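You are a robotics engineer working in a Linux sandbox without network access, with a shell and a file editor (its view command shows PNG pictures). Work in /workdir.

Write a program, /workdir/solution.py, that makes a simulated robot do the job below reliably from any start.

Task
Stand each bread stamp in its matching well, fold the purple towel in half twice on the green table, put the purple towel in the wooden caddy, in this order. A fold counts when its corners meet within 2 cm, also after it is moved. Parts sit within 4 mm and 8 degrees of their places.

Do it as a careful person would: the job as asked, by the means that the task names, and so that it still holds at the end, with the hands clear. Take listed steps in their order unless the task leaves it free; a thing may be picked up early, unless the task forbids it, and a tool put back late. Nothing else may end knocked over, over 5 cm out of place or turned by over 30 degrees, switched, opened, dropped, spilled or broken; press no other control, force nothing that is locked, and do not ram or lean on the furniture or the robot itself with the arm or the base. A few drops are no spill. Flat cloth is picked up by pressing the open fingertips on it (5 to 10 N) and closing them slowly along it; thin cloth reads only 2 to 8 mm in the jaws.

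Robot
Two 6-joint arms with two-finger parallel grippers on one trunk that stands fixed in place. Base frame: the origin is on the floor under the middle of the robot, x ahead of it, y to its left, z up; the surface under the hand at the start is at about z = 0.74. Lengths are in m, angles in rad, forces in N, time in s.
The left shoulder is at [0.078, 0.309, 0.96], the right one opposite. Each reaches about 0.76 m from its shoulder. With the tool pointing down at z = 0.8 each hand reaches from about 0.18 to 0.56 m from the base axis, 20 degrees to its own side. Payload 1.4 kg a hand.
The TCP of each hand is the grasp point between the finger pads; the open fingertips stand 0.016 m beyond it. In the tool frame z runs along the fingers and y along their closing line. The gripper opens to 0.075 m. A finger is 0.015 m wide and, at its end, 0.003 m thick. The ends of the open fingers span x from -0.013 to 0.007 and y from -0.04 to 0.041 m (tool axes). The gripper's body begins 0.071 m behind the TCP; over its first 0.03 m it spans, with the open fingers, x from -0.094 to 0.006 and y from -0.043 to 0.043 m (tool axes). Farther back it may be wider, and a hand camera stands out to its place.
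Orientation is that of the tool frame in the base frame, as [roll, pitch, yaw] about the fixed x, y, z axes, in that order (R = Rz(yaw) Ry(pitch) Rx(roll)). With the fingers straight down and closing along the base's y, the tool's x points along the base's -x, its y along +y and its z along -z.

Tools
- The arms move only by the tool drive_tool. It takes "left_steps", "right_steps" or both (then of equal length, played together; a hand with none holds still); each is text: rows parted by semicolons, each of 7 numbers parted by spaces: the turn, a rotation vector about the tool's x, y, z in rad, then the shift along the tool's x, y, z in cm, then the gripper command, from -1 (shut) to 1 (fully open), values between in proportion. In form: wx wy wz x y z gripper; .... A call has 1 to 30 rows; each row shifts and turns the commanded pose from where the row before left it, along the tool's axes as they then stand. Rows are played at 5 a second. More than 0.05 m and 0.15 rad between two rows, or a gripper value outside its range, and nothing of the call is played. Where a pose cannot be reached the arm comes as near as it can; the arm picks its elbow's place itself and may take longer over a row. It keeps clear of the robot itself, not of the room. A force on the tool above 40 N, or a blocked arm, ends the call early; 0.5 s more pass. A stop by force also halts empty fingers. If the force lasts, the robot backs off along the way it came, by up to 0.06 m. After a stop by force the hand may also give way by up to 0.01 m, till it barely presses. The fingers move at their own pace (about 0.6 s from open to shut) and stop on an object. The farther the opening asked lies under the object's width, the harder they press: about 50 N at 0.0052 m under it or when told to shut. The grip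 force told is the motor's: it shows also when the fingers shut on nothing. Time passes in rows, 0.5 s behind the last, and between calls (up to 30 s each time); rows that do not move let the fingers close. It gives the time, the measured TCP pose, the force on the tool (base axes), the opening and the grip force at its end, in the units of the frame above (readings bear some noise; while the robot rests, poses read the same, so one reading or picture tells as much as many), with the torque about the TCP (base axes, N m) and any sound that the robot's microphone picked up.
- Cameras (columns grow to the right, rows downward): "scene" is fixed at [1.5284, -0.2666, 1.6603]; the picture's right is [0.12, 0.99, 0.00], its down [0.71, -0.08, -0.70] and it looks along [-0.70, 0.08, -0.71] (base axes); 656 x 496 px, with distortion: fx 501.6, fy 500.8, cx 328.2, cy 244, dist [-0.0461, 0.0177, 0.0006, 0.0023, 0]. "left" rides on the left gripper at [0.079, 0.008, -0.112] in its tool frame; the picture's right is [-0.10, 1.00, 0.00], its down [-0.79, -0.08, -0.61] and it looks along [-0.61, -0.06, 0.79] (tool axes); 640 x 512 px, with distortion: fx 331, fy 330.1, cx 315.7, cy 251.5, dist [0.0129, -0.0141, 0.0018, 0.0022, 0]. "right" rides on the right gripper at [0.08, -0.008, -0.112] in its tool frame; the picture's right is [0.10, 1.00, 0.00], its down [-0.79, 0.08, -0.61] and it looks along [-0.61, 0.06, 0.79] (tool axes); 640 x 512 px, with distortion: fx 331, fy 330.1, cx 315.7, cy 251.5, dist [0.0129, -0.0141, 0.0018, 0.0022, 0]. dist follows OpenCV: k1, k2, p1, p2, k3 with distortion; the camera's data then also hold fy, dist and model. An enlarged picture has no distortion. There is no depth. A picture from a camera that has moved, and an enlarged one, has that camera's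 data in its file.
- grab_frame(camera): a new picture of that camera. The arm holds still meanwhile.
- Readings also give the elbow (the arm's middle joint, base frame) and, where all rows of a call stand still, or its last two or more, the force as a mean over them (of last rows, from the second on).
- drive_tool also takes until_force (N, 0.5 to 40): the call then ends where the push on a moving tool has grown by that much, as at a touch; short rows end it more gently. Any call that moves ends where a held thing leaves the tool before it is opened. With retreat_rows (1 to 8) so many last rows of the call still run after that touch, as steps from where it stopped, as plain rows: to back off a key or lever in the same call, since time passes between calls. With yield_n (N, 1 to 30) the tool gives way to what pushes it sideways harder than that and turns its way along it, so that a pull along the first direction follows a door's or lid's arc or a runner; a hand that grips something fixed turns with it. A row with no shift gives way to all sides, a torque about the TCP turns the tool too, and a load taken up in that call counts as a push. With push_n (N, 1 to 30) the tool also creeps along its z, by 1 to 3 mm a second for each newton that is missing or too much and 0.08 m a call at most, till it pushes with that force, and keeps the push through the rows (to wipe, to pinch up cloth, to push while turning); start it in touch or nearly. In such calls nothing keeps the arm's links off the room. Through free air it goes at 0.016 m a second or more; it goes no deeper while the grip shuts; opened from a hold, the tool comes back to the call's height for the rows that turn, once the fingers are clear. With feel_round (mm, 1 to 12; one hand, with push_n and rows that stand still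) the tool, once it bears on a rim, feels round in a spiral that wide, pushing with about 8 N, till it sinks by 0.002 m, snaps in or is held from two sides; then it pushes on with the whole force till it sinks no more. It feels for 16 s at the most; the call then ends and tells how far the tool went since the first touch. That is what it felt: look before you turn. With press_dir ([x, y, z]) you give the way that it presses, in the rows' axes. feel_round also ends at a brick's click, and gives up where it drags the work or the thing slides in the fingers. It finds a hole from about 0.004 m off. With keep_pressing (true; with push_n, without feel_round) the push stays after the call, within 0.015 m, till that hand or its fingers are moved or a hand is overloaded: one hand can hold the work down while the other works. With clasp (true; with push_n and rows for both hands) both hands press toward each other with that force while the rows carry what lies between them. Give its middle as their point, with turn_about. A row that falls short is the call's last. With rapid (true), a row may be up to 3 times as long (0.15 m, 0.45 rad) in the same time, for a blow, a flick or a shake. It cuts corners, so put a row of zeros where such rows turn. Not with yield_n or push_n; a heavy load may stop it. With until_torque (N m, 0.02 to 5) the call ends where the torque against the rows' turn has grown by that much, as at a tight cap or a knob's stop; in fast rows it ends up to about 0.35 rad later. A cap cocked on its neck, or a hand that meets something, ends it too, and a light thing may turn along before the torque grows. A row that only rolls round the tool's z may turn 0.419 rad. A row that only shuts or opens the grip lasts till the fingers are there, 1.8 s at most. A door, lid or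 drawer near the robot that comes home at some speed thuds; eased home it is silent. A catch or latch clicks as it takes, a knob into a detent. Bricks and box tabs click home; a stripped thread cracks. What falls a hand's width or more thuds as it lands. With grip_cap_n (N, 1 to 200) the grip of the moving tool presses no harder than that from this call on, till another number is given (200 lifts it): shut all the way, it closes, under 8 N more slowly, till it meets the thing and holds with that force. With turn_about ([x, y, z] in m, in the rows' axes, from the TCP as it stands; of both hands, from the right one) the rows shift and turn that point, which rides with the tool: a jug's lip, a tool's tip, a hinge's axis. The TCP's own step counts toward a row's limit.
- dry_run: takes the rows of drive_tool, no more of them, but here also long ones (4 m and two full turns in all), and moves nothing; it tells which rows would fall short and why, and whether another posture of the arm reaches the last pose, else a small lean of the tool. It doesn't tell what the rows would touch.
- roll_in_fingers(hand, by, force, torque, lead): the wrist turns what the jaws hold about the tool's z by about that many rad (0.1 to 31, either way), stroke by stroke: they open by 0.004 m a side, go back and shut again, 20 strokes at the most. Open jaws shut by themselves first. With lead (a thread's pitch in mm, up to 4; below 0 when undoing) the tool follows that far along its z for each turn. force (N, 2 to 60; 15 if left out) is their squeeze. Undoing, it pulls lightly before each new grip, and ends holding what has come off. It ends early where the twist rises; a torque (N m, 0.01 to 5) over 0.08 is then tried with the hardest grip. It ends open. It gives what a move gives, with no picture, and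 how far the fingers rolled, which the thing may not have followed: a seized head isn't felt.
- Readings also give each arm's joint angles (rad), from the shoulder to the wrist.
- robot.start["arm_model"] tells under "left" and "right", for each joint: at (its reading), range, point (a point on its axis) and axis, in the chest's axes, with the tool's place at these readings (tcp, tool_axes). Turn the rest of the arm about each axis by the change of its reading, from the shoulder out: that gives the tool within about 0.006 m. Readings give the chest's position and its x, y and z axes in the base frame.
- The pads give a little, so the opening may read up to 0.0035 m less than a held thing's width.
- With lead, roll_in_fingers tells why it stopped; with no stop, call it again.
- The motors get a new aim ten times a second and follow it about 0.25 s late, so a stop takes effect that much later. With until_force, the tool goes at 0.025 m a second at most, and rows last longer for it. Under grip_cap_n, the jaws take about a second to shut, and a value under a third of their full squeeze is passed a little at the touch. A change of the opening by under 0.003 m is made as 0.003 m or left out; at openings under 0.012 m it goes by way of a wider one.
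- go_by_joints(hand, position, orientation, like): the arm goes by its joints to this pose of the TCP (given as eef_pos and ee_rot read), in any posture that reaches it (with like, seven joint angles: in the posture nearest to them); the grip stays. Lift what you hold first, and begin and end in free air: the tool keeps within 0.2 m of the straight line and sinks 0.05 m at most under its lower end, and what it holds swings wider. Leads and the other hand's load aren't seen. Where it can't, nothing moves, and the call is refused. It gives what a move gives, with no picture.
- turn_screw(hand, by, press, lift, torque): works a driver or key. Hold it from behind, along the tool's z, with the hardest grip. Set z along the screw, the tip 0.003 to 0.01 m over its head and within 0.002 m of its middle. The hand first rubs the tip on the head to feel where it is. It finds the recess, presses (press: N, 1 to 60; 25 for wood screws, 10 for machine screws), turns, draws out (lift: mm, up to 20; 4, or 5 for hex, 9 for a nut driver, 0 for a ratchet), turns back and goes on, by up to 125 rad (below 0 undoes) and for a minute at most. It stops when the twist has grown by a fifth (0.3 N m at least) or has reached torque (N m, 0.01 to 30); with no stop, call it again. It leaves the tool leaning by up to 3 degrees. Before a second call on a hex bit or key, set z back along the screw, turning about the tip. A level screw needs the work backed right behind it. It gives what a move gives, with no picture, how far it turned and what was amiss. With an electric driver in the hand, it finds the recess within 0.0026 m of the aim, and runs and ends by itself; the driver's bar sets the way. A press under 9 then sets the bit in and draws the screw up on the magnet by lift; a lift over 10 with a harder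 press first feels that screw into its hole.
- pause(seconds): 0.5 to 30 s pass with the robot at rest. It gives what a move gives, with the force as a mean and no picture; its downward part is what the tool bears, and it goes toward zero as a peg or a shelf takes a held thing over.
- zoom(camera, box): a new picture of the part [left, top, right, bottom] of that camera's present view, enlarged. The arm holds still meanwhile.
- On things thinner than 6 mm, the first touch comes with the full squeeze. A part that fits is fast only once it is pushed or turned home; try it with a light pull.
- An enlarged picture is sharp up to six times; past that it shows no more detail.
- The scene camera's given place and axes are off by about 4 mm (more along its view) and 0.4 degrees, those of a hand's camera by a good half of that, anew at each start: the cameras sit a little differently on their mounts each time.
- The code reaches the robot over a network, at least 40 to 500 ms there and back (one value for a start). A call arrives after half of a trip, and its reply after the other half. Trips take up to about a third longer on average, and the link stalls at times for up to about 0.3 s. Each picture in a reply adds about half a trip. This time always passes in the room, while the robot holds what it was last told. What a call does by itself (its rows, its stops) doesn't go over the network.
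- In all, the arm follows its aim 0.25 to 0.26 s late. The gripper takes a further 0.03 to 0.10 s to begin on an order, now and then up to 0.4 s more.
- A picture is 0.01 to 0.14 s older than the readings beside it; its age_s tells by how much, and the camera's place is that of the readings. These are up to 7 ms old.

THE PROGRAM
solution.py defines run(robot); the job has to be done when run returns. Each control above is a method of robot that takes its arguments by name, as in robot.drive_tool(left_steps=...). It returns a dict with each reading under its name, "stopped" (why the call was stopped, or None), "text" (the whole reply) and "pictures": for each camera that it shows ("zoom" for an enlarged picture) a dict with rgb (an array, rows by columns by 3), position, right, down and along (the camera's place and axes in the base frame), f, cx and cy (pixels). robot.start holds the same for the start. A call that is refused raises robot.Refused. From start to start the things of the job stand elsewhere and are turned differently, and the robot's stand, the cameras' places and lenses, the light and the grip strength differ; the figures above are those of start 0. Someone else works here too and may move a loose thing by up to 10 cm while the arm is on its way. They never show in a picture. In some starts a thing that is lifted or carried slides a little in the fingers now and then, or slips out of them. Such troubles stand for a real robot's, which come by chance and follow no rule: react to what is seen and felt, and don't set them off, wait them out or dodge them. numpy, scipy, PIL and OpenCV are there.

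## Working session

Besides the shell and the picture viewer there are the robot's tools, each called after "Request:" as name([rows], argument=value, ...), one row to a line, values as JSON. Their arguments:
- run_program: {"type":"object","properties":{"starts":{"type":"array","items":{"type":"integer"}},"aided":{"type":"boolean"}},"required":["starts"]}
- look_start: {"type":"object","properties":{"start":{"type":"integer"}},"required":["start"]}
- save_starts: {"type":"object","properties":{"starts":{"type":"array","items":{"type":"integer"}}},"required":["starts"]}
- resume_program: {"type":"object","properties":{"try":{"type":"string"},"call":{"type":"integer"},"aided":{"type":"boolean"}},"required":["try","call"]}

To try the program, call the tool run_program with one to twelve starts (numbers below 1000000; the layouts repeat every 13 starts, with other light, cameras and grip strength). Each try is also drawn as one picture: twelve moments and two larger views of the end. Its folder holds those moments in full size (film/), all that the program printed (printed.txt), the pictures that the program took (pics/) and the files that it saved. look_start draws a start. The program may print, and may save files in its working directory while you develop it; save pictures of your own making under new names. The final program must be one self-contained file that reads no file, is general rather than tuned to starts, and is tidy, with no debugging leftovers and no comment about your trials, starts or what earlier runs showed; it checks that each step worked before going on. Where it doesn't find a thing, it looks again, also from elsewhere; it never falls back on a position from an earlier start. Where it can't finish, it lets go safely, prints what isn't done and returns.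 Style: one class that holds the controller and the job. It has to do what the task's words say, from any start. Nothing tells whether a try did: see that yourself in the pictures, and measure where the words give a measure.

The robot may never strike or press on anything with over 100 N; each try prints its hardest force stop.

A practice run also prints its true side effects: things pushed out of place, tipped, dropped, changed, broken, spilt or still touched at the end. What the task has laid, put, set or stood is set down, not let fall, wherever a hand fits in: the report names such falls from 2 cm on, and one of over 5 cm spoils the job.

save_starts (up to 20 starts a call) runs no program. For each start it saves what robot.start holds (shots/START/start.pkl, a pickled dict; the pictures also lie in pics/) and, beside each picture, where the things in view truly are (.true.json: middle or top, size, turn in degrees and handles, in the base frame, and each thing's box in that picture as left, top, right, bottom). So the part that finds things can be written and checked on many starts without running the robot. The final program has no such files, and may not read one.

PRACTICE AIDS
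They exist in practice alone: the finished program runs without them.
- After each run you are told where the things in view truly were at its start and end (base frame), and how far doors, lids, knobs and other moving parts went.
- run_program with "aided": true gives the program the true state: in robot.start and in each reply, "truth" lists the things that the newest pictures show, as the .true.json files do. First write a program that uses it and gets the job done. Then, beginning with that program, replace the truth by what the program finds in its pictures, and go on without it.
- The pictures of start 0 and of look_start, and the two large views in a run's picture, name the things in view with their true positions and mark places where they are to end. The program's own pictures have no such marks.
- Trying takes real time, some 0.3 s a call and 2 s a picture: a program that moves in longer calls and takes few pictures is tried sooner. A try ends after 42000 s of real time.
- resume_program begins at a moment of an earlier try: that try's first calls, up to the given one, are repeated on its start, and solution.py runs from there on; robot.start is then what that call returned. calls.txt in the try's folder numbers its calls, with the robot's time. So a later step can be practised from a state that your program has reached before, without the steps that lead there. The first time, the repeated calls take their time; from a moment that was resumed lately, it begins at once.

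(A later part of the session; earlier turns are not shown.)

```bash
cd /workdir; cat src/a_head.py
```

```text
"""Stands five bread stamps in their wells, folds a towel twice and lays it in the caddy.

Things are found by fitting their known shapes to the pictures. The caddy also serves as the
target against which the scene camera and the joints of both arms are calibrated.
Lengths are in m and angles in rad, in the base frame unless a comment says otherwise.
"""
import re
from collections import namedtuple
from contextlib import suppress
from itertools import product
from types import SimpleNamespace as Record

import cv2
import numpy as np
from scipy.optimize import least_squares
from scipy.spatial.transform import Rotation
from scipy.stats import theilslopes

X, Y, Z = np.eye(3)
TABLE_Z, TABLE_LENGTH = 0.74, 1.2

LEFT, RIGHT = "left", "right"
SIDE = {LEFT: 1, RIGHT: -1}
JOINT_RANGE = np.array([[-2.58, 3.01], [-1.53, 2.05], [0.04, 3.05], [-1.53, 1.53], [0.04, 3.1], [-2.05, 2.05]])
JOINT_STIFFNESS = np.array([80, 80, 80, 10, 10, 10])  # N m per rad
UPPER_ARM, FOREARM = 0.264, np.array([0.245, 0, 0.06])
WRIST_TO_TCP = np.array([0.044, 0, 0.1663])
FINGERTIP = np.array([-0.003, 0, 0.016])
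FULL_OPENING = 0.075
CHEST_CLEAR = 0.188  # the least x of a wrist in front of the chest
HAND = np.zeros(3), np.eye(3)  # the tool's pose in its own frame
FINGER_SECTIONS = ((0.016, -0.007, 0.003), (0.008, -0.012, 0.005), (0, -0.018, 0.007), (-0.01, -0.027, 0.01), (-0.02, -0.036, 0.013),
                   (-0.03, -0.047, 0.017), (-0.04, -0.06, 0.022), (-0.052, -0.094, 0.026), (-0.068, -0.094, 0.027))  # z, least x, thickness
FINGER_ENDS = np.array([[0.003, 0.04, 0.016], [0.003, -0.04, 0.016]])  # as a hand's camera sees them, in tool axes

# The five stamps and their wells go by their colours, from the largest to the smallest.
RED, YELLOW, WHITE, GREEN, BLUE, WOOD, TABLE, BOARD, GREY, PURPLE, SHADED_WOOD, SHADED_TABLE = range(12)
STAMP_NAMES = ("largest", "large", "medium", "small", "smallest")
HEAD_RADIUS = np.array([0.027, 0.0235, 0.02, 0.017, 0.014])
WELLS = np.array([[x, 0.101, 0.008] for x in (-0.1034, -0.0388, 0.0188, 0.0704, 0.1165)])
COMPARTMENT = 0.138, 0.096  # half the length and the breadth of the towel's place in the caddy
TOWEL_WIDTH, TOWEL_LENGTH, STRIP_LENGTH = 0.317, 0.46, 0.465
HOVER = 0.06  # how far from a stamp the open hand stops to look at it
OVERHANG = 0.0175  # how far a hem may jut past the table's edge and still stay level
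HEM_INSET = 0.055  # how far from its hems the hands take the open towel
MIDDLE_STRIPE = -0.005  # where the towel's middle stripe runs, across from its middle line
PINCHED_STRIPES = np.array([-0.084, -0.035, 0.025, 0.072])  # where the others run, from fingers that have lifted one even ridge

# Each colour as a chain of regressions on g = log(green), r = log(red) - g and b = log(blue) - g:
# mean and spread of g; mean, slope on g and spread of r; mean, slopes on g and r, spread of b.
COLOURS = np.float32([
    [3.48, 0.45, 1.30, -0.25, 0.15, -0.37, 0.08, -0.09, 0.12],
    [4.52, 0.45, 0.42, -0.28, 0.07, -1.43, -0.38, -1.64, 0.19],
    [4.89, 0.33, 0.11, -0.16, 0.05, -0.18, 0.00, -1.04, 0.05],
    [4.24, 0.45, -0.67, -0.19, 0.19, -0.85, 0.05, 0.16, 0.12],
    [3.81, 0.45, -0.37, -0.12, 0.17, 0.34, -0.07, -0.52, 0.08],
    [4.71, 0.40, 0.38, -0.33, 0.07, -0.67, -0.10, -1.12, 0.17],
    [5.05, 0.35, -0.25, 0.20, 0.08, -0.21, 0.15, 0.00, 0.07],
    [5.12, 0.22, 0.15, -0.22, 0.04, -0.37, 0.10, -1.57, 0.05],
    [3.65, 0.42, 0.06, 0.01, 0.07, -0.13, 0.05, -0.06, 0.09],
    [4.55, 0.45, 0.44, -0.35, 0.11, 0.40, -0.10, 0.59, 0.08],
    [3.60, 0.35, 0.36, 0.35, 0.16, -0.68, -0.08, 0.00, 0.10],
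    [3.60, 0.40, -0.21, -0.16, 0.07, -0.30, 0.00, 0.00, 0.05]])


# A stage of a move: the TCP's pose, the jaws' opening, a downward push in N and the least number of
# rows to take for it. What is None stays as it was.
Step = namedtuple("Step", "position axes opening push rows", defaults=[None] * 5)


# What an arm's readings miss: offsets of its joints, a shift of its base, and a turn and a shift of its camera.
JOINTS, BASE, CAMERA_TURN, CAMERA_SHIFT = slice(0, 6), slice(6, 9), slice(9, 12), slice(12, 15)
ERROR_SPREAD = np.r_[0.004, 0.004, 0.004, 0.06, 0.04, 0.05, np.repeat([0.05, 0.003], 3), 0.002, 0.002, 0.003]


class Trouble(Exception):
    """A step did not go as planned."""


# ---------------------------------------------------------------- geometry and kinematics

def turn(vector):
    return cv2.Rodrigues(np.asarray(vector, float))[0]


def turn_between(start, end):
    """The rotation vector, in the axes of start, that leads to end."""
    return Rotation.from_matrix(start.T @ end).as_rotvec()


def unit(vector):
    return vector / np.linalg.norm(vector, axis=-1, keepdims=True)


def heading(vector):
    return np.arctan2(vector[1], vector[0])


def level(angle):
    return np.array([np.cos(angle), np.sin(angle), 0])


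def angle_between(start, end):
    """The turn about z that leads from one direction to another."""
    return heading(turn(-heading(start) * Z) @ end)


def flat(point):
    return np.array([point[0], point[1], TABLE_Z])


def tool_axes(azimuth, tilt, roll=0.0):
    """Fingers down, then tilted to point toward the azimuth, then rolled about themselves."""
    return turn(azimuth * Z) @ turn(-tilt * Y) @ np.diag([-1.0, 1, -1]) @ turn(roll * Z)


def edge_axes(inward, lean, tilt):
    """Jaws closing across an edge; the fingers tilt along it and then lean to point inward."""
    along = np.cross(inward, Z)
    return turn(lean * along) @ tool_axes(heading(along), tilt)


def fingertips(position, axes):
    return position + axes @ FINGERTIP


def tips_at(point, axes, *rest, **named):
    """The step that brings the middle of the fingertips to a point."""
    return Step(point - axes @ FINGERTIP, axes, *rest, **named)


def between(start, end, part):
    position, opening, push = (old + part * (new - old) for old, new in
                               ((start.position, end.position), (start.opening, end.opening), (start.push, end.push)))
    return Step(position, start.axes @ turn(part * turn_between(start.axes, end.axes)), opening, push)


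def shoulder(hand):
    return np.array([0.06, 0.3 * SIDE[hand], 0.96])


def pose_of(hand, q):
    """The position and axes of the TCP at these joint angles."""
    side = SIDE[hand]
    axes = turn(-side * q[0] * Z)
    position = shoulder(hand) + axes @ (0.02 * X)
    for angle, link in ((q[1], UPPER_ARM * Z), (q[2] - np.pi / 2, FOREARM), (q[3], 0.074 * X)):
        axes = axes @ turn(angle * Y)
        position = position + axes @ link
    axes = axes @ turn(side * (q[4] - np.pi / 2) * Z) @ turn(-side * q[5] * X) @ turn(np.pi / 2 * Y)
    return position + axes @ WRIST_TO_TCP, axes


def joints_of(hand, position, axes, offsets=0):
    """The joint angles for one pose or many, and the room they leave to their limits (below 0: out of reach)."""
    x, y, z = np.moveaxis(position - axes @ WRIST_TO_TCP - shoulder(hand), -1, 0)
    (_, jaw_x, tool_x), (_, jaw_y, tool_y), (_, jaw_z, tool_z) = np.moveaxis(axes, (-2, -1), (0, 1))
    azimuth = np.arctan2(y, x)
    tool, jaw = (tool_x + 1j * tool_y) / np.exp(1j * azimuth), (jaw_x + 1j * jaw_y) / np.exp(1j * azimuth)
    lean = np.arcsin(np.clip(tool.imag, -1, 1))
    pitch = (np.arctan2(-tool_z, tool.real) + np.pi / 2) % (2 * np.pi) - np.pi / 2
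    pitched = (jaw.real + 1j * jaw_z) * np.exp(1j * pitch)
    roll = np.arctan2(pitched.imag, jaw.imag * np.cos(lean) - pitched.real * np.sin(lean))
    out, up = np.hypot(x, y) - 0.02 - 0.074 * np.cos(pitch), z + 0.074 * np.sin(pitch)
    span, fore = np.hypot(out, up), np.linalg.norm(FOREARM)
    bend = np.arccos(np.clip((span ** 2 - UPPER_ARM ** 2 - fore ** 2) / (2 * UPPER_ARM * fore), -1, 1))
    lift = np.arctan2(out, up) - np.arctan2(fore * np.sin(bend), UPPER_ARM + fore * np.cos(bend))
    elbow, side = bend + np.arctan2(FOREARM[2], FOREARM[0]), SIDE[hand]
    q = np.stack([-side * azimuth, lift, elbow, pitch - lift - elbow + np.pi / 2, np.pi / 2 + side * lean, -side * roll], -1) - offsets
    return q, np.minimum(10 * (UPPER_ARM + fore - span), np.minimum(q - JOINT_RANGE[:, 0], JOINT_RANGE[:, 1] - q).min(-1))


# ---------------------------------------------------------------- shapes
# A body has axes R and an origin t. It consists of cones (x, y, r0, z0, r1, z1, colour) around
# its z and of boxes (two corners, colour). Colour -1 marks a surface of no definite colour.

def lathe(x, y, profile, colours):
    return [(x, y, *profile[i], *profile[i + 1], colour) for i, colour in enumerate(colours)]


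def caddy_body(axes, origin):
    cones = []
    for kind, ((x, y, floor), r) in enumerate(zip(WELLS, HEAD_RADIUS)):
        ring = [(r + 0.0043, floor), (r + 0.0043, 0.0246), (r + 0.003, 0.0247), (r + 0.0005, floor)]
        cones += lathe(x, y, ring, [kind] * 3)
    x, y, wall, floor, top = 0.1448, 0.14, 0.0065, 0.008, 0.0288
    walls = [(-x, at, x, at + wall) for at in (-y, 0.062, y - wall)] + [(at, -y, at + wall, y) for at in (-x, x - wall)]
    boxes = [(-x, -y, 0, x, y, floor, SHADED_WOOD)]
    boxes += [(x0, y0, top - 1e-5, x1, y1, top, WOOD) for x0, y0, x1, y1 in walls]
    boxes += [(x0, y0, floor, x1, y1, top - 1e-5, SHADED_WOOD) for x0, y0, x1, y1 in walls]
    return Record(R=axes, t=origin, cones=np.array(cones), boxes=np.array(boxes))


def board_body(axes, origin):
    return Record(R=axes, t=origin, cones=np.zeros((0, 7)), boxes=np.array([[-0.16, -0.04, 0, 0.16, 0.04, 0.01, BOARD]]))


def stamp_profile(kind):
    """Radius and height along a stamp, from the ends of its pins to the end of its handle."""
    r = HEAD_RADIUS[kind]
    return np.array([(0, 0), (r - 0.002, 0.0001), (r - 0.002, 0.0099), (r, 0.01), (r, 0.0183), (r, 0.0256), (r, 0.0262),
                     (0.0086, 0.036), (0.0132, 0.0697), (0.0124, 0.0864), (0.0067, 0.092), (0, 0.0921)])


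def stamp_body(kind, axes, origin):
    cones = lathe(0, 0, stamp_profile(kind), [-1, -1, -1, WOOD, kind] + [WOOD] * 6)
    return Record(R=axes, t=origin, cones=np.array(cones), boxes=np.zeros((0, 7)), kind=kind)


def placed(body, points):
    return points @ body.R.T + body.t


def covers(body, points):
    """Whether these points lie over the base of the caddy or over the board."""
    return (abs((points - body.t) @ body.R[:, :2]) < body.boxes[0, 3:5]).all(-1)


def carried(body, start, end):
    """A body as it lies after its holder has moved from one pose to another."""
    spin = end[1] @ start[1].T
    return Record(**{**vars(body), "R": spin @ body.R, "t": end[0] + spin @ (body.t - start[0])})


# ---------------------------------------------------------------- pictures

def make_view(picture):
    """An undistorted picture with its camera (K, R, t) and each pixel's chance of each colour."""
    matrix = np.array([[picture["f"], 0, picture["cx"]], [0, picture.get("fy", picture["f"]), picture["cy"]], [0, 0, 1]])
    rgb = picture["rgb"]
    if picture.get("dist") is not None:
        rgb = cv2.undistort(rgb, matrix, np.array(picture["dist"], float))
    image = cv2.GaussianBlur(rgb.astype(np.float32), (0, 0), 0.7)
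    axes = Rotation.from_matrix(np.stack([picture[name] for name in ("right", "down", "along")], 1)).as_matrix()
    return Record(image=image, chance=colour_chances(image), K=matrix, R=axes, t=np.array(picture["position"], float))


def colour_chances(image):
    """How well each pixel suits each colour, from 0 to 1, after balancing the picture on the table's green."""
    red, green, blue = cv2.split(np.log(image + 6))
    tones = np.array([green, red - green, blue - green])
    table = (tones[0] > 4.3) & (tones[1] < -0.1) & (abs(tones[2] + 0.2) < 0.25)
    if table.mean() > 0.03:
        tones -= 0.7 * (np.median(tones[:, table], axis=1) - COLOURS[TABLE, [0, 2, 5]])[:, None, None]
    chance = []
    for g0, g_spread, r0, r_on_g, r_spread, b0, b_on_g, b_on_r, b_spread in COLOURS:
        g, r, b = tones[0] - g0, tones[1] - r0, tones[2] - b0
        miss = (g / g_spread) ** 2 + ((r - r_on_g * g) / r_spread) ** 2 + ((b - b_on_g * g - b_on_r * r) / b_spread) ** 2
        chance.append((1 + miss / 8) ** -4.5 / (g_spread * r_spread * b_spread) ** 0.7)
    chance = np.array(chance) / sum(chance) * np.clip((image.max(2) - 8) / 20, 0, 1)
    chance[TABLE] += chance[SHADED_TABLE]
    chance[WOOD] += chance[SHADED_WOOD] + 0.3 * (chance[WHITE] + chance[BOARD] + chance[YELLOW])
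    chance[SHADED_WOOD] = np.maximum(chance[WOOD], 0.6 * np.clip((70 - image.max(2)) / 30, 0, 1) * (tones[1] > 0.1))
    return chance


def project(view, points):
    seen = (points - view.t) @ view.R @ view.K.T
    return seen[..., :2] / np.maximum(seen[..., 2:], 1e-3)


def rays(view, pixels):
    return np.concatenate([pixels, np.ones_like(pixels[..., :1])], -1) @ np.linalg.inv(view.K).T @ view.R.T


def on_level(view, pixels, height):
    ray = rays(view, pixels)
    return view.t + ray * (height - view.t[2]) / np.minimum(ray[..., 2:], -1e-6)


def chance_at(view, colour, pixels):
    """The chance of a colour at these pixels; 0 outside the picture."""
    height, width = view.image.shape[:2]
    x, y = np.moveaxis(np.rint(pixels).astype(int), -1, 0)
    return view.chance[colour, y.clip(0, height - 1), x.clip(0, width - 1)] * ((x >= 0) & (x < width) & (y >= 0) & (y < height))


def cast(view, pixels, bodies):
    """Depth, colour and body index (-1: the table) of what these pixels should show."""
    ray = rays(view, pixels)
    depth = (TABLE_Z - view.t[2]) / np.minimum(ray[:, 2], -1e-6)
    colour, owner = np.full(len(ray), TABLE), np.full(len(ray), -1)
    for index, body in enumerate(bodies):
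        eye, way = (view.t - body.t) @ body.R, ray @ body.R + 1e-12
        wx, wy, wz = way.T[:, :, None]
        x, y, r0, z0, r1, z1, colours = body.cones.T
        slope = (r1 - r0) / (z1 - z0)
        dx, dy, radius = eye[0] - x, eye[1] - y, r0 + slope * (eye[2] - z0)
        a, b = wx ** 2 + wy ** 2 - (slope * wz) ** 2, dx * wx + dy * wy - radius * slope * wz
        root = b * b - a * (dx ** 2 + dy ** 2 - radius ** 2)
        hits = (np.array([-1, 1])[:, None, None] * np.sqrt(abs(root)) - b) / a
        part = (eye[2] + hits * wz - z0) / (z1 - z0)
        hits = np.where((root > 0) & (part >= 0) & (part <= 1) & (hits > 0), hits, np.inf).min(0)
        low, high = (body.boxes[:, :3] - eye) / way[:, None], (body.boxes[:, 3:6] - eye) / way[:, None]
        enter, leave = np.minimum(low, high).max(2), np.maximum(low, high).min(2)
        hits = np.hstack([hits, np.where((enter < leave) & (enter > 0), enter, np.inf)])
        nearer = hits.min(1) < depth
        depth[nearer], owner[nearer] = hits.min(1)[nearer], index
        colour[nearer] = np.r_[colours, body.boxes[:, 6]][hits.argmin(1)[nearer]]
    return depth, colour, owner


def outline(view, body):
    """Points on a body's rims, level edges and silhouette, and their tangents, in its own frame."""
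    eye = (view.t - body.t) @ body.R
    gap = 4 * max(np.linalg.norm(eye), 0.15) / view.K[0, 0]
    points, tangents, lines = [], [], []
    for x, y, r0, z0, r1, z1, _ in body.cones:
        middle = np.array([x, y, 0])
        for radius, z in [(r0, z0), (r1, z1)] if z1 < z0 else [(r0, z0)]:
            angles = np.linspace(0, 2 * np.pi, int(2 * np.pi * radius / gap), endpoint=False)
            around = np.c_[np.cos(angles), np.sin(angles), 0 * angles]
            points.append(middle + radius * around + z * Z)
            tangents.append(np.cross(Z, around))
        grazing = (r0 + (r1 - r0) * (eye[2] - z0) / (z1 - z0)) / np.hypot(eye[0] - x, eye[1] - y)
        if abs(grazing) < 1 and abs(z1 - z0) > 0.002:
            for angle in heading(eye - middle) + np.array([1, -1]) * np.arccos(grazing):
                lines.append((middle + r0 * level(angle) + z0 * Z, middle + r1 * level(angle) + z1 * Z))
    for x0, y0, z0, x1, y1, z1, _ in body.boxes:
        for z in (z0, z1) if z1 - z0 > 0.001 else ():
            corners = np.array([[x0, y0, z], [x1, y0, z], [x1, y1, z], [x0, y1, z]])
            lines += zip(corners, np.roll(corners, 1, 0))
    for start, end in lines:
        count = max(1, int(np.linalg.norm(end - start) / gap))
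        points.append(start + (np.arange(count)[:, None] + 0.5) / count * (end - start))
        tangents.append(np.tile(unit(end - start), (count, 1)))
    return np.vstack(points), np.vstack(tangents)


def expected_edges(view, body, others, shading=False):
    """The outline points that should show as a change of colour, or also those with a change of shade only."""
    points, tangents = outline(view, body)
    pixels = project(view, placed(body, points))
    normals = unit((project(view, placed(body, points + 1e-4 * tangents)) - pixels) @ [[0, 1], [-1, 0]] + 1e-12)
    distance = (placed(body, points) - view.t) @ view.R[:, 2]
    keep = (pixels > 4).all(1) & (pixels < np.array(view.image.shape[1::-1]) - 5).all(1) & (distance > 0.02)
    points, pixels, normals, distance = points[keep], pixels[keep], normals[keep], distance[keep]
    probes = np.vstack([pixels + step * normals for step in (-2, -0.15, 0.15, 2)])
    depth, colour, owner = (found.reshape(4, -1) for found in cast(view, probes, [body, *others]))
    unhidden = depth[1:3].min(0) > distance - 0.002 - 0.004 * (depth[1:3].max(0) > distance + 0.004)
    keep = (colour[1] != colour[2]) & (colour[0] == colour[1]) & (colour[2] == colour[3]) & (colour.min(0) >= 0)
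    keep &= unhidden & (owner[1:3] == 0).any(0) & (shading | ~np.isin(colour, (WOOD, SHADED_WOOD)).all(0))
    return Record(view=view, points=points[keep], pixels=pixels[keep], normals=normals[keep],
                  before=colour[1][keep], after=colour[2][keep])


def match_edges(edges, reach):
    """Where, within reach pixels along its normal, each expected edge is seen, and how surely."""
    view, steps = edges.view, np.arange(-reach - 3, reach + 3.01, 0.5)
    line = (edges.pixels[:, None] + steps[:, None] * edges.normals[:, None]).astype(np.float32)
    before, after = chance_at(view, edges.before[:, None], line), chance_at(view, edges.after[:, None], line)
    fit = np.sqrt(np.maximum(before[:, :-12], before[:, 2:-10]) * np.maximum(after[:, 12:], after[:, 10:-2]))
    shade = np.sqrt(cv2.remap(view.image, line, None, cv2.INTER_LINEAR, borderMode=cv2.BORDER_REPLICATE) + 4)
    change = shade[:, 7:-5] - shade[:, 5:-7]
    change = np.linalg.norm(change - 0.6 * change.mean(2, keepdims=True), axis=2)
    steps, rows, around = steps[6:-6], np.arange(len(line)), np.array([[-1], [0], [1]])
    best = (fit * np.sqrt(change) * (1 - 0.3 * (steps / reach) ** 2)).argmax(1).clip(1, len(steps) - 2)
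    for _ in range(2):
        best = (best + change[rows, best + around].argmax(0) - 1).clip(1, len(steps) - 2)
    low, peak, high = change[rows, best + around]
    offset = steps[best] + 0.5 * np.clip(0.5 * (low - high) / np.minimum(low - 2 * peak + high, -1e-6), -0.5, 0.5)
    edges.found = edges.pixels + offset[:, None] * edges.normals
    edges.weight = np.clip((fit[rows, best] - 0.15) / 0.4, 0, 1)
    return edges


def best_shift(view, body, reach, others=()):
    """The shift of the whole outline that suits the colours best, and its score from 0 to 1."""
    edges = expected_edges(view, body, others)
    if not len(edges.points):
        return np.zeros(2), 0.0
    some = slice(None, None, len(edges.points) // 200 + 1)
    steps = np.arange(-reach, reach + 1, 2)
    shifts = np.array(list(product(steps, steps)))[:, None]
    pixels, across = edges.pixels[some] + shifts, 3 * edges.normals[some]
    score = np.sqrt(chance_at(view, edges.before[some], pixels - across) * chance_at(view, edges.after[some], pixels + across)).mean(1)
    return shifts[score.argmax(), 0], score.max()


def align(views, body, put, start, spread, reaches, others=()):
    """Fits the values with which put() places a body or a camera so that the body's edges lie as seen."""
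    values = start = np.array(start, float)
    for reach in reaches:
        put(values)
        edges = [expected_edges(view, body, others, reach < 4) for view in views]
        edges = [match_edges(one, reach) for one in edges if len(one.points) > 3]
        if not edges:
            return Record(values=values, count=0, share=0.0, certainty=np.zeros((len(start), len(start))))
        weight, scale = np.concatenate([one.weight for one in edges]), max(0.5, reach / 4)

        def misses(trial):
            put(trial)
            return np.concatenate([((project(e.view, placed(body, e.points)) - e.found) * e.normals).sum(1) for e in edges])

        def residuals(trial):
            miss = misses(trial)
            return np.r_[weight * np.sign(miss) * scale * np.sqrt(np.log1p((miss / scale) ** 2)), (trial - start) / spread]

        solution = least_squares(residuals, values, x_scale=0.01, max_nfev=15)
        values = solution.x
    good = (weight > 0.5) & (abs(misses(values)) < 1.2)
    return Record(values=values, count=good.sum(), share=good.mean(), certainty=solution.jac.T @ solution.jac)


def align_camera(view, body, reach, spread=(0.1, 0.02), others=()):
    """Moves a view's camera to where it sees the body as the picture does."""
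    axes, origin = view.R, view.t

    def put(values):
        view.R, view.t = axes @ turn(values[:3]), origin + values[3:]

    shift = best_shift(view, body, reach, others)[0] / view.K[0, 0]
    return align([view], body, put, [shift[1], -shift[0], 0, 0, 0, 0], np.repeat(spread, 3), (14, 8, 4, 3, 2), others)


def align_flat(views, body, reaches=(14, 8, 4, 3, 2), others=()):
    """Slides and turns a body on the table to where the views show it."""
    axes, origin = body.R, body.t

    def put(values):
        body.R, body.t = turn(values[2] * Z) @ axes, origin + [values[0], values[1], 0]

    return align(views, body, put, np.zeros(3), np.array([0.05, 0.05, 0.3]), reaches, others)


def find_rectangle(view, colours, half, height, others=()):
    """Turn and place of the rectangle of these colours and half size that is best ringed by the table."""
    grid = np.stack(np.meshgrid(np.arange(0.1, 1.1, 0.01), np.arange(-0.8, 0.9, 0.01), [height], indexing="ij"), -1)[:, :, 0]
    pixels = project(view, grid)
    hidden = cast(view, pixels.reshape(-1, 2), others)[2].reshape(grid.shape[:2]) >= 0
    inside = sum(chance_at(view, one, pixels) for one in colours).clip(0, 1) * ~hidden
    outside = np.maximum(chance_at(view, TABLE, pixels), hidden)
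    cells = np.stack(np.meshgrid(*[np.arange(-26, 27) * 0.01] * 2, indexing="ij"), -1)
    best = []
    for angle in np.radians(np.arange(-90, 90, 4)):
        beyond = (abs(cells @ turn(angle * Z)[:2, :2]) - half).max(-1)
        masks = np.float32([beyond < 0, (beyond > 0.01) & (beyond < 0.03)])
        score = sum(cv2.filter2D(seen, -1, mask / mask.sum(), borderType=cv2.BORDER_CONSTANT) for seen, mask in zip((inside, outside), masks))
        best.append((score.max(), angle, score.argmax()))
    _, angle, index = max(best)
    return turn(angle * Z), np.append(grid.reshape(-1, 3)[index, :2], TABLE_Z)


def fingertip_pixels(views):
    """Where a hand's pictures show the ends of its dark open fingers, or None."""
    light, seen = np.sqrt(np.max([view.image.max(2) for view in views], 0)), []
    for column, row in project(Record(K=views[0].K, R=views[0].mount[0], t=views[0].mount[1]), FINGER_ENDS).astype(int) - 20:
        patch = light[row:row + 40, column:column + 40]
        dark, bright = np.percentile(patch, [10, 55])
        finger = np.clip(2 * (bright - patch) / (bright - dark + 1e-6) - 0.5, 0, 1)
        finger *= cv2.dilate(np.uint8(largest_patch(finger > 0.5)), np.ones((3, 3)))
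        area = finger.sum(1).cumsum()
        if area[0] > 0 or area[-1] < 100 or bright - dark < 2:
            return None
        seen.append([column + np.interp(40, area, (finger @ np.arange(40)).cumsum()) / 40, row + np.interp(40, area, np.arange(40))])
    return np.array(seen)


def largest_patch(mask):
    count, labels, stats, _ = cv2.connectedComponentsWithStats(mask.astype(np.uint8))
    return labels == 1 + stats[1:, cv2.CC_STAT_AREA].argmax() if count > 1 else mask


def table_grid(middle, half, cell, height=0.002):
    """Points in rows along y and columns along x around a point of the table."""
    xs, ys = (at + cell * np.arange(-round(reach / cell), round(reach / cell) + 1) for at, reach in zip(middle, half))
    return np.stack(np.meshgrid(xs, ys, [TABLE_Z + height], indexing="ij"), -1)[:, :, 0]


def from_above(view, grid):
    """The chances of the towel's ground, of its stripes and of the table at the points of a grid."""
    pixels = project(view, grid).astype(np.float32)
    layers = view.chance[PURPLE], view.chance[WHITE] + view.chance[BOARD], view.chance[TABLE]
    return np.stack([cv2.remap(layer.astype(np.float32), pixels, None, cv2.INTER_LINEAR) for layer in layers], -1)


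def commonest(lengths):
    """The mean of the largest group of lengths that agree within millimetres."""
    alike = abs(lengths[:, None] - lengths) < 0.005
    return lengths[alike[alike.sum(1).argmax()]].mean()


def near_right_corner(view, point):
    """The corner of the table that is nearest to the robot and on its right."""
    grid = table_grid(point, (0.4, 0.9), 0.002, 0)
    seen = from_above(view, grid)
    top = largest_patch(cv2.morphologyEx(np.uint8(seen[..., 0] + seen[..., 2] > 0.5), cv2.MORPH_CLOSE, np.ones((9, 1))))
    bare = top & (cv2.dilate(seen[..., 0], np.ones((7, 7))) < 0.5)  # the towel may hang over either edge
    near, right = top.argmax(0), top.argmax(1)
    near, right = near[bare[near, range(len(near))]], right[bare[range(len(right)), right]]
    if not len(near) or not len(right):
        raise Trouble("the table's edges are not seen")
    return flat([commonest(grid[near, 0, 0]), commonest(grid[0, right, 1])])


def edge_beside(view, point, inward):
    """Moves a point that is nearly on the table's edge onto it, if a hand's camera above the table shows enough of the edge."""
    along, depth = np.arange(-0.25, 0.25, 0.002), np.arange(-0.035, 0.035, 0.0005)
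    seen = from_above(view, flat(point) + along[:, None, None] * np.cross(inward, Z) + depth[:, None] * inward)
    top = seen[..., 2] > 0.5
    clear = top[:, -10:].all(1) & ~top[:, :10].any(1) & (seen[..., 0] < 0.5).all(1)
    return flat(point) + inward * (theilslopes(depth[-top[clear].sum(1)], along[clear])[1] if clear.sum() > 40 else 0)


def towel_points(view, middle, height=0.002, half=(0.35, 0.4), rim=True):
    """The points of a 1 mm grid around a place at which the view shows the towel, with its light rim or only as far as it is purple."""
    grid = table_grid(middle, half, 0.001, height)
    seen, disc = from_above(view, grid), cv2.getStructuringElement(cv2.MORPH_ELLIPSE, (29, 29))
    purple = cv2.morphologyEx(np.uint8(seen[..., 0] > 0.5), cv2.MORPH_OPEN, np.ones((3, 3))) * (grid[..., 0] > 0.2)
    near = cv2.dilate(purple, disc)
    cloth = near * (seen[..., 0] + seen[..., 1] > 0.5) if rim else cv2.erode(near, disc)
    cloth = cv2.morphologyEx(cv2.morphologyEx(cloth, cv2.MORPH_CLOSE, np.ones((5, 5))), cv2.MORPH_OPEN, np.ones((3, 3)))
    return grid[largest_patch(cloth > 0)]


def corner_of(points, way):
    """The corner of a patch of points that lies farthest along a diagonal way."""
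    if not len(points):
        raise Trouble("a corner is not seen where it should be")
    reach = points @ unit(way)
    return flat(points[reach > reach.max() - 0.003].mean(0) + 0.003 * unit(way))


def border_of(points, through, way, half=0.015):
    """Where a patch of points ends along a way, going by a band around the line through a point."""
    along, beside = (points - through) @ way, (points - through) @ np.cross(Z, way)
    lanes = [along[abs(beside - at) < 0.001] for at in np.arange(-half, half, 0.002)]
    ends = [lane.max() for lane in lanes if len(lane)]
    if len(ends) < len(lanes) / 2:
        raise Trouble("an edge is not seen where it should be")
    return flat(through + np.median(ends) * way)


def rectangle_of(points, way):
    """The rectangle around a patch of points, along its main axes; its length is taken along the one that is nearest to a way."""
    main = heading(np.linalg.eigh(np.cov(points[:, :2].T))[1][:, 1])
    along = max((level(main + side * np.pi / 2) for side in range(4)), key=lambda side: side @ way)
    axes = np.array([along, np.cross(along, Z)])
    low, high = np.percentile(points @ axes.T, [1, 99], axis=0)
    length, breadth = (high - low) / 0.98
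    return Record(middle=flat((low + high) / 2 @ axes), along=along, across=axes[1], length=length, breadth=breadth)


def stripes_beside(view, point, across):
    """How far across from a point the towel's light stripes run."""
    steps, band = np.arange(-0.13, 0.13, 0.0005), np.arange(-0.01, 0.01, 0.001)
    light = from_above(view, flat(point) + 0.001 * Z + band[:, None, None] * np.cross(Z, across) + steps[:, None] * across)[..., 1].mean(0)
    runs = np.split(steps, np.flatnonzero(np.diff(light > 0.35)) + 1)[int(light[0] <= 0.35)::2]
    return np.array([run.mean() for run in runs if len(run) > 6])
```

```bash
cd /workdir; cat src/a_stamps.py src/a_clear.py src/b_job.py
```

```text
# ---------------------------------------------------------------- finding the stamps

def axes_along(way):
    """The least turn that takes z to this direction."""
    normal = np.cross(Z, way)
    return turn(normal / (np.linalg.norm(normal) + 1e-12) * np.arccos(np.clip(way[2], -1, 1)))


def lowest_point(kind, ways):
    """How far above its origin a stamp ends downward, for these directions from its head to its handle."""
    radius, along = stamp_profile(kind).T
    return (along * ways[..., 2:] - radius * np.hypot(ways[..., :1], ways[..., 1:2])).min(-1)


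def resting_way(kind, angle):
    """The direction from head to handle of a stamp that lies flat."""
    return unit(level(angle) - (HEAD_RADIUS[kind] - 0.0124) / 0.06 * Z)


def stamp_likeness(views, kind, origins, ways):
    """How well the views' colours suit a stamp at each of these origins and directions."""
    r, total = HEAD_RADIUS[kind], 0
    band = np.array([[0.022, r * np.sin(angle), r * np.cos(angle)] for angle in np.linspace(-1, 1, 5)])
    wood = np.array([[0.031, 0, 0.6 * r], [0.045, 0, 0], [0.06, 0, 0], [0.075, 0.008, 0], [0.075, -0.008, 0], [0.087, 0, 0]])
    beside = np.array([[0.055, 0.017, 0], [0.055, -0.017, 0], [0.08, 0.018, 0], [0.08, -0.018, 0], [0.102, 0, 0],
                       [0.02, r + 0.005, 0], [0.02, -r - 0.005, 0]])
    for view in views:
        side = unit(np.cross(ways, view.t - origins))
        frames = np.stack([ways, side, np.cross(side, ways)], 1)
        banded, wooden, clear = (project(view, origins[:, None] + points @ frames) for points in (band, wood, beside))
        banded = (chance_at(view, kind, banded).mean(1) - 0.5 * chance_at(view, kind, np.hstack([wooden[:, 1:], clear])).mean(1)).clip(0)
        wooden = (chance_at(view, WOOD, wooden) + 0.5 * chance_at(view, YELLOW, wooden) - 0.3 * chance_at(view, BOARD, wooden)).clip(0, 1)
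        total += (0.1 + banded) * wooden.mean(1) ** 2 * (1.3 - chance_at(view, WOOD, clear).mean(1))
    return total


def stamp_guesses(views, kind, others, allowed):
    """Likely poses of a stamp: its band is put on streaks of its colour, and its handle every way that it can rest."""
    ways = [Z] + [resting_way(kind, angle) for angle in np.arange(0, 6.2, 0.2)]
    ways = np.array(ways + [turn(tilt * level(angle)) @ Z for tilt in (0.35, 1.3, 1.9) for angle in np.arange(0, 6.2, 0.4 / np.sin(tilt))])
    origins, guesses = [], []
    for view in views:
        streak = (cv2.blur(view.chance[kind], (3, 3)) - cv2.blur(view.chance[kind], (17, 17)))[::2, ::2]
        pixels = 2.0 * np.argwhere(streak > 0.12)[np.argsort(-streak[streak > 0.12]), ::-1]
        pixels = pixels[allowed(on_level(view, pixels, TABLE_Z + 0.025))]
        _, colour, owner = cast(view, pixels, others)
        pixels = pixels[(colour != kind) & ~np.isin(owner, [i for i, body in enumerate(others) if not len(body.boxes)])][:300]
        sight = unit(rays(view, pixels))[:, None]
        front = 0.022 * ways + HEAD_RADIUS[kind] * unit(np.cross(ways, np.cross(ways, sight)))
        for floor in TABLE_Z + np.array([0, 0.01]):
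            depth = (floor - lowest_point(kind, ways) + front[..., 2] - view.t[2]) / sight[..., 2]
            origins.append((view.t + depth[..., None] * sight - front).reshape(-1, 3))
    origins = np.vstack(origins)
    ways = np.tile(ways, (len(origins) // len(ways), 1))
    scores = stamp_likeness(views, kind, origins, ways) * allowed(origins + 0.06 * ways) * np.where(ways[:, 2] == 1, 1.2, 1)
    while len(guesses) < 6 and scores.max(initial=0) > 0.3 * max([score for score, _ in guesses], default=0.05):
        origin, way = origins[scores.argmax()], ways[scores.argmax()]
        guesses.append((scores.max(), stamp_body(kind, axes_along(way), origin)))
        scores *= (np.linalg.norm(origins - origin, axis=1) > 0.012) | (ways @ way < 0.95)
    return [stamp for _, stamp in guesses]


def align_stamp(views, stamp, others, reaches, shift=0.004, spin=0.1):
    """Moves a stamp to where the views show it, as far as is likely for these spreads of its shift and its turn."""
    axes, middle = stamp.R, placed(stamp, 0.05 * Z)

    def put(values):
        stamp.R = turn(values[3:]) @ axes
        stamp.t = middle + values[:3] - 0.05 * stamp.R[:, 2]

    return align(views, stamp, put, np.zeros(6), np.r_[shift * np.ones(3), spin * np.ones(3)], reaches, others)


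def let_rest(views, stamp, others):
    """Makes a stamp that nearly stands or lies flat do so exactly, on what is under it."""
    middle, way = placed(stamp, 0.05 * Z), stamp.R[:, 2]
    floor = TABLE_Z + max([body.boxes[0, 5] for body in others if len(body.boxes) and covers(body, stamp.t + 0.02 * way)], default=0)
    for wanted in (Z, resting_way(stamp.kind, heading(way))):
        if wanted @ way > 0.993 and abs(stamp.t[2] + lowest_point(stamp.kind, way) - floor) < 0.007:
            stamp.R, stamp.t = axes_along(wanted), flat(middle - 0.05 * wanted) + (floor - TABLE_Z - lowest_point(stamp.kind, wanted)) * Z
            align_stamp(views, stamp, others, (5, 2), [0.005, 0.005, 1e-6], [1e-5, 1e-5, 0.1])


def score_stamp(views, stamp, others, reaches):
    """Fits a stamp to the views; returns how well its outline and its colours then suit them."""
    share = align_stamp(views, stamp, others, reaches).share
    return share * stamp_likeness(views, stamp.kind, stamp.t[None], stamp.R[None, :, 2])[0]


def find_stamp(views, kind, others, allowed):
    """The stamp of this kind that suits the views best, with its score."""
    guesses = stamp_guesses(views, kind, others, allowed)
    for stamp in guesses:
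        stamp.score = score_stamp(views, stamp, others, (6, 4, 2))
    return max(guesses, key=lambda stamp: stamp.score, default=Record(score=0))


# ---------------------------------------------------------------- keeping clear

def hand_points(opening):
    """Points on the fingers, the gripper's body and the camera, in the tool's frame."""
    points = []
    for z, back, thickness in FINGER_SECTIONS:
        for x, y in product(np.linspace(back, 0.008, int((0.008 - back) / 0.013) + 2), opening / 2 + np.array([0, thickness])):
            points += [(x, y, z), (x, -y, z)]
    points += product(np.linspace(-0.094, 0.006, 8), np.linspace(-0.043, 0.043, 6), [-0.071])
    points += product((-0.094, 0.006), np.linspace(-0.043, 0.043, 6), [-0.087])
    points += product(np.linspace(-0.015, 0.07, 8), (-0.008, 0.008), [-0.117])
    points += [(x, y, z) for x, z in ((0.073, -0.12), (0.092, -0.107), (0.103, -0.124)) for y in (-0.02, -0.007, 0.007, 0.02)]
    return np.array(points)


def stamp_points(stamp):
    """Points on a stamp's surface."""
    rings = [[radius * level(angle) + along * Z for angle in np.arange(12) * np.pi / 6] for radius, along in stamp_profile(stamp.kind)]
    return placed(stamp, np.vstack([rings[i] for i in (1, 3, 6, 8, 10)]))


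def gaps(points, bodies):
    """Roughly how far points stay from the table and from these bodies, up to 2 cm."""
    gap = np.minimum(points[..., 2] - TABLE_Z, 0.02)
    for body in bodies:
        near = points[..., 2] < body.t[2] + (0.05 if len(body.boxes) else 0.115)
        local = (points[near] - body.t) @ body.R
        if len(body.boxes):
            found = np.maximum(body.boxes[:, :3] - local[:, None], local[:, None] - body.boxes[:, 3:6]).max(2).min(1)
        else:
            radius, along = stamp_profile(body.kind)[1:-1].T
            found = np.maximum(np.hypot(*local.T[:2]) - np.interp(local[:, 2], along, radius), abs(local[:, 2] - 0.046) - 0.046)
        gap[near] = np.minimum(gap[near], found)
    return gap


def hand_gaps(positions, axes, opening, bodies):
    """How far the hand stays from everything at each pose; its fingertips may come down to what a thing lies on."""
    points = hand_points(opening)
    return gaps(positions[:, None] + points @ axes.transpose(0, 2, 1) + 0.01 * (points[:, 2:] > -0.015) * Z, bodies).min(1)


def backing(axes):
    """The way along which the open fingers leave a stamp, and come to it."""
    return unit(Z - axes[..., 2])

# ---------------------------------------------------------------- the controller and the job

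class Job:
    def __init__(self, robot):
        self.robot, self.reading = robot, robot.start
        self.error = {hand: np.zeros(15) for hand in SIDE}
        self.aim = {hand: self.read_pose(hand) for hand in SIDE}
        self.goal = {hand: Step(*self.aim[hand], FULL_OPENING, 0.0) for hand in SIDE}
        self.trim = {hand: np.zeros(6) for hand in SIDE}
        self.scene_fix = np.eye(3), np.zeros(3)
        self.overview = self.caddy = self.board = self.table_corner = self.held = self.packet = None
        self.stamps = {}
        self.failed_grasps = {kind: [] for kind in range(len(WELLS))}

    # ---- moving

    def read_pose(self, hand):
        return np.array(self.reading[hand + "_eef_pos"]), Rotation.from_euler("xyz", self.reading[hand + "_ee_rot"]).as_matrix()

    def width(self, hand):
        return self.reading[hand + "_width"]

    def true_pose(self, hand, q):
        """Where the tool truly is when the joints read these angles."""
        position, axes = pose_of(hand, q + self.error[hand][JOINTS])
        return position + self.error[hand][BASE], axes

    def joints(self, hand, position, axes):
        """What the joints read when the tool truly is at this pose."""
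        return joints_of(hand, position - self.error[hand][BASE], axes, self.error[hand][JOINTS])[0]

    def pose(self, hand):
        """Where the tool truly is."""
        return self.true_pose(hand, joints_of(hand, *self.read_pose(hand))[0])

    def room(self, hand, position, axes):
        """The room to the limits of reach at a true pose; below 0 the pose can't be reached."""
        return joints_of(hand, position - self.error[hand][BASE], axes, self.error[hand][JOINTS])[1]

    def drive(self, plans, pace=0.045, **options):
        """Leads one hand or both through lists of steps; returns why the robot stopped, or None."""
        rows = {hand: [self.goal[hand]] for hand in plans}
        for stage in zip(*plans.values()):
            count = 1
            for hand, wish in zip(plans, stage):
                start = rows[hand][-1]
                end = start._replace(**{name: value for name, value in wish._asdict().items() if value is not None})
                rows[hand].append(end)
                count = max(count, wish.rows or 1, np.linalg.norm(end.position - start.position) / pace + abs(end.push - start.push) / 4,
                            np.linalg.norm(turn_between(start.axes, end.axes)) / 0.135 + abs(end.push - start.push) / 7)
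            for row in rows.values():
                row[-1:] = [between(*row[-2:], part) for part in np.linspace(0, 1, int(np.ceil(count)) + 1)[1:]]
        for hand, row in rows.items():
            if min(self.room(hand, step.position, step.axes) for step in row[1:]) < -0.02:
                raise Trouble(f"the {hand} hand can't reach that far")
        for first in range(1, len(row), 30):
            steps = {hand + "_steps": ";".join(self.row_to(hand, step) for step in row[first:first + 30]) for hand, row in rows.items()}
            self.reading = self.robot.drive_tool(**steps, **options)
            stop = self.reading["stopped"] or ("out of reach" if "out of reach" in self.reading["text"] else None)
            if stop:
                for hand in plans:
                    self.take_over(hand)
                lost = re.search(r"row (\d+).*left the tool", stop)
                index = min(first + int(lost[1]), len(row) - 1) if lost else None
                if lost and all(row[index].opening for row in rows.values()):  # cloth has only brushed the open fingers
                    return self.drive({hand: row[index:] for hand, row in rows.items()}, pace, **options)
                return stop
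        return None

    def lead(self, plans, pace=0.045):
        """Drives through steps that nothing should stop."""
        stop = self.drive(plans, pace)
        if stop:
            raise Trouble(f"a hand was stopped: {stop}")

    def row_to(self, hand, step):
        """The row that leads on to a step. To push down, the soft joints are aimed as far past it as they will yield."""
        q = self.joints(hand, step.position, step.axes) + self.trim[hand]
        if step.push:
            heights = np.array([fingertips(*self.true_pose(hand, q + 1e-4 * one))[2] for one in np.eye(7, 6)])
            q = q - step.push * (heights[:6] - heights[6]) / 1e-4 / JOINT_STIFFNESS
        (position, axes), (old_position, old_axes) = pose_of(hand, q), self.aim[hand]
        self.aim[hand], self.goal[hand] = (position, axes), step
        row = *turn_between(old_axes, axes), *(100 * (position - old_position) @ old_axes), 2 * step.opening / FULL_OPENING - 1
        return " ".join(f"{value:.5f}" for value in row)

    def take_over(self, hand):
        """Goes on from where the tool is, as the robot does after a stop."""
        self.aim[hand], self.trim[hand] = self.read_pose(hand), np.zeros(6)
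        self.goal[hand] = Step(*self.pose(hand), self.goal[hand].opening, 0.0)

    def sweep(self, hand, start, end, count=None):
        """Steps that lead from one step to another by even turns of the joints."""
        first, last = self.joints(hand, *start[:2]), self.joints(hand, *end[:2])
        count = count or int(abs(last - first).max() / 0.25) + 1
        return [Step(*self.true_pose(hand, q), end.opening, end.push) for q in np.linspace(first, last, count + 1)[1:]]

    def swing(self, targets):
        """Sweeps of equal length that lead each hand to its target."""
        count = max(len(self.sweep(hand, self.goal[hand], target)) for hand, target in targets.items())
        return {hand: self.sweep(hand, self.goal[hand], target, count) for hand, target in targets.items()}

    def rest_pose(self, hand):
        position = np.array([0.24, 0.42 * SIDE[hand], 1.06])
        return position, tool_axes(heading(position - shoulder(hand)), 0.3)

    def park(self, *hands):
        self.drive(self.swing({hand: Step(*self.rest_pose(hand), FULL_OPENING) for hand in hands}))

    # ---- looking

    def scene_view(self, point=None, width=None):
        """A picture from the scene camera: all of it, or enlarged to a level disc of this width around a point."""
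        if point is None:
            picture = self.robot.grab_frame(camera="scene")["pictures"]["scene"]
        else:
            size = np.array(self.overview.image.shape[1::-1])
            rim = project(self.overview, point + width / 2 * np.array([level(angle) for angle in np.arange(16) * np.pi / 8]))
            half = min(1, (np.ptp(rim, axis=0) / size).max()) * size / 2
            middle = np.clip((rim.min(0) + rim.max(0)) / 2, half, size - half)
            picture = self.robot.zoom(camera="scene", box=[int(value) for value in (*(middle - half), *(middle + half))])["pictures"]["zoom"]
        view = make_view(picture)
        view.R, view.t = self.scene_fix[0] @ view.R, view.t + self.scene_fix[1]
        if point is None:
            self.overview = view
        return view

    def hand_view(self, hand):
        view = make_view(self.robot.grab_frame(camera=hand)["pictures"][hand])
        position, axes = self.read_pose(hand)
        view.hand, view.joints = hand, joints_of(hand, position, axes)[0]
        view.mount = axes.T @ view.R, (view.t - position) @ axes
        view.R, view.t = self.hand_camera(view)
        return view

    def mounted(self, view):
        """The true axes and place, in the tool's frame, of the camera that took a hand's picture."""
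        (axes, origin), error = view.mount, self.error[view.hand]
        return axes @ turn(error[CAMERA_TURN]), origin + axes @ error[CAMERA_SHIFT]

    def hand_camera(self, view):
        (position, axes), (mount_axes, mount_origin) = self.true_pose(view.hand, view.joints), self.mounted(view)
        return axes @ mount_axes, position + axes @ mount_origin

    def look_at(self, hand, point, distance, tilt=0.0, roll=0.0, swerve=0.0):
        """A hand's picture that has the point in the part that the fingers leave free."""
        for swerve, tilt, distance in product(swerve * np.linspace(1, 0, 6), np.arange(tilt, 1.2, 0.1), distance + np.arange(3) * 0.05):
            axes = tool_axes(heading(point - shoulder(hand)) + swerve, tilt, roll)
            position = point - axes @ (distance * np.array([-0.34, 0, 0.94]) + [0.079, 0, -0.112])
            if position[2] > TABLE_Z + 0.15 and self.room(hand, position, axes) > 0.08:
                self.drive({hand: self.swing({hand: Step(position, axes, FULL_OPENING)})[hand] + [Step(rows=1)]})
                return self.hand_view(hand)
        raise Trouble(f"the {hand} hand has no view of {point.round(2)}")

    # ---- calibration

    def find_caddy(self):
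        """Finds the caddy with the scene camera; returns the enlarged view of it."""
        axes, origin = find_rectangle(self.scene_view(), (WOOD, WHITE), (0.145, 0.14), TABLE_Z + 0.015)
        view, fits = self.scene_view(origin, 0.62), []
        for quarter in range(4):
            caddy = caddy_body(axes @ turn(quarter * np.pi / 2 * Z), origin)
            caddy.t = on_level(view, project(view, origin) + best_shift(view, caddy, 24)[0], TABLE_Z)
            align_flat([view], caddy, (14, 8, 4))
            fits.append((best_shift(view, caddy, 0)[1], caddy))
        score, self.caddy = max(fits, key=lambda fit: fit[0])
        if score < 0.45:
            raise Trouble("the caddy was not found")
        align_flat([view], self.caddy, (3, 2))
        return view

    def calibrate(self):
        """Finds the errors of both arms and of the scene camera, and the caddy's place, from views of the caddy."""
        self.park(*SIDE)
        scene, sightings, finger_ends = self.find_caddy(), [], []
        self.fit_errors(sightings, finger_ends)
        for hand in (RIGHT, LEFT):
            views = [self.hand_view(hand)]
            for distance, tilt, roll in ((0.36, 0.0, 0.0), (0.3, 0.5, 0.8), (0.32, 0.4, -0.8)):
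                views.append(self.look_at(hand, placed(self.caddy, 0.03 * Y), distance, tilt, roll))
                fit = align_camera(views[-1], self.caddy, 50)
                if fit.share > 0.5 and fit.count > 250:
                    spread = np.linalg.inv(fit.certainty) + np.diag(np.repeat([0.002, 0.0006], 3) ** 2)
                    sightings.append((views[-1], np.linalg.cholesky(np.linalg.inv(spread)).T))
                    self.fit_errors(sightings, finger_ends)
            pixels = fingertip_pixels(views)
            finger_ends += [(views[0], pixels)] * (pixels is not None)
            self.park(hand)
        if self.follow_caddy(self.scene_view(self.caddy.t, 0.62)) > 0:
            raise Trouble("the caddy has been moved")
        if min(sum(view.hand == hand for view, _ in sightings) for hand in SIDE) < 2:
            raise Trouble("the hands' cameras don't see the caddy well")
        axes, origin = scene.R, scene.t
        shift, spin = self.fit_errors(sightings, finger_ends)
        self.caddy.R, self.caddy.t = spin @ self.caddy.R, self.caddy.t + shift
        align_camera(scene, self.caddy, 50, (0.01, 0.012))
        self.scene_fix = scene.R @ axes.T @ self.scene_fix[0], scene.t - origin + self.scene_fix[1]
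        self.table_corner = near_right_corner(self.scene_view(), self.caddy.t)

    def fit_errors(self, sightings, finger_ends):
        """Fits the arms' errors to where the hands' cameras saw the caddy and their own fingers.

        Returns the shift and the turn of the caddy that go with them.
        """
        def residuals(values):
            self.error = {LEFT: values[:15], RIGHT: values[15:30]}
            shift, spin = np.array([*values[30:32], 0]), turn(values[32] * Z)
            misses = [values / np.r_[ERROR_SPREAD, ERROR_SPREAD, 0.015, 0.015, 0.006]]
            for hand in SIDE:  # pointing down ahead of its shoulder, a hand is within millimetres of where it reads
                ahead = shoulder(hand) + [0.34, 0, -0.11]
                misses.append((self.true_pose(hand, joints_of(hand, ahead, tool_axes(0, 0))[0])[0] - ahead) / 0.004)
            for view, weight in sightings:
                axes, origin = self.hand_camera(view)
                misses.append(weight @ np.r_[turn_between(spin @ view.R, axes), origin - spin @ (view.t - self.caddy.t) - self.caddy.t - shift])
            for view, pixels in finger_ends:
                axes, origin = self.mounted(view)
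                misses.append((project(Record(K=view.K, R=axes, t=origin), FINGER_ENDS) - pixels).ravel() / 0.5)
            return np.concatenate(misses)

        solution = least_squares(residuals, np.zeros(33), x_scale=0.01, loss="soft_l1", f_scale=2)
        self.fit_log = solution
        residuals(solution.x)
        for hand in SIDE:
            self.goal[hand] = Step(*self.true_pose(hand, joints_of(hand, *self.aim[hand])[0]), *self.goal[hand][2:])
        return np.array([*solution.x[30:32], 0]), turn(solution.x[32] * Z)
```

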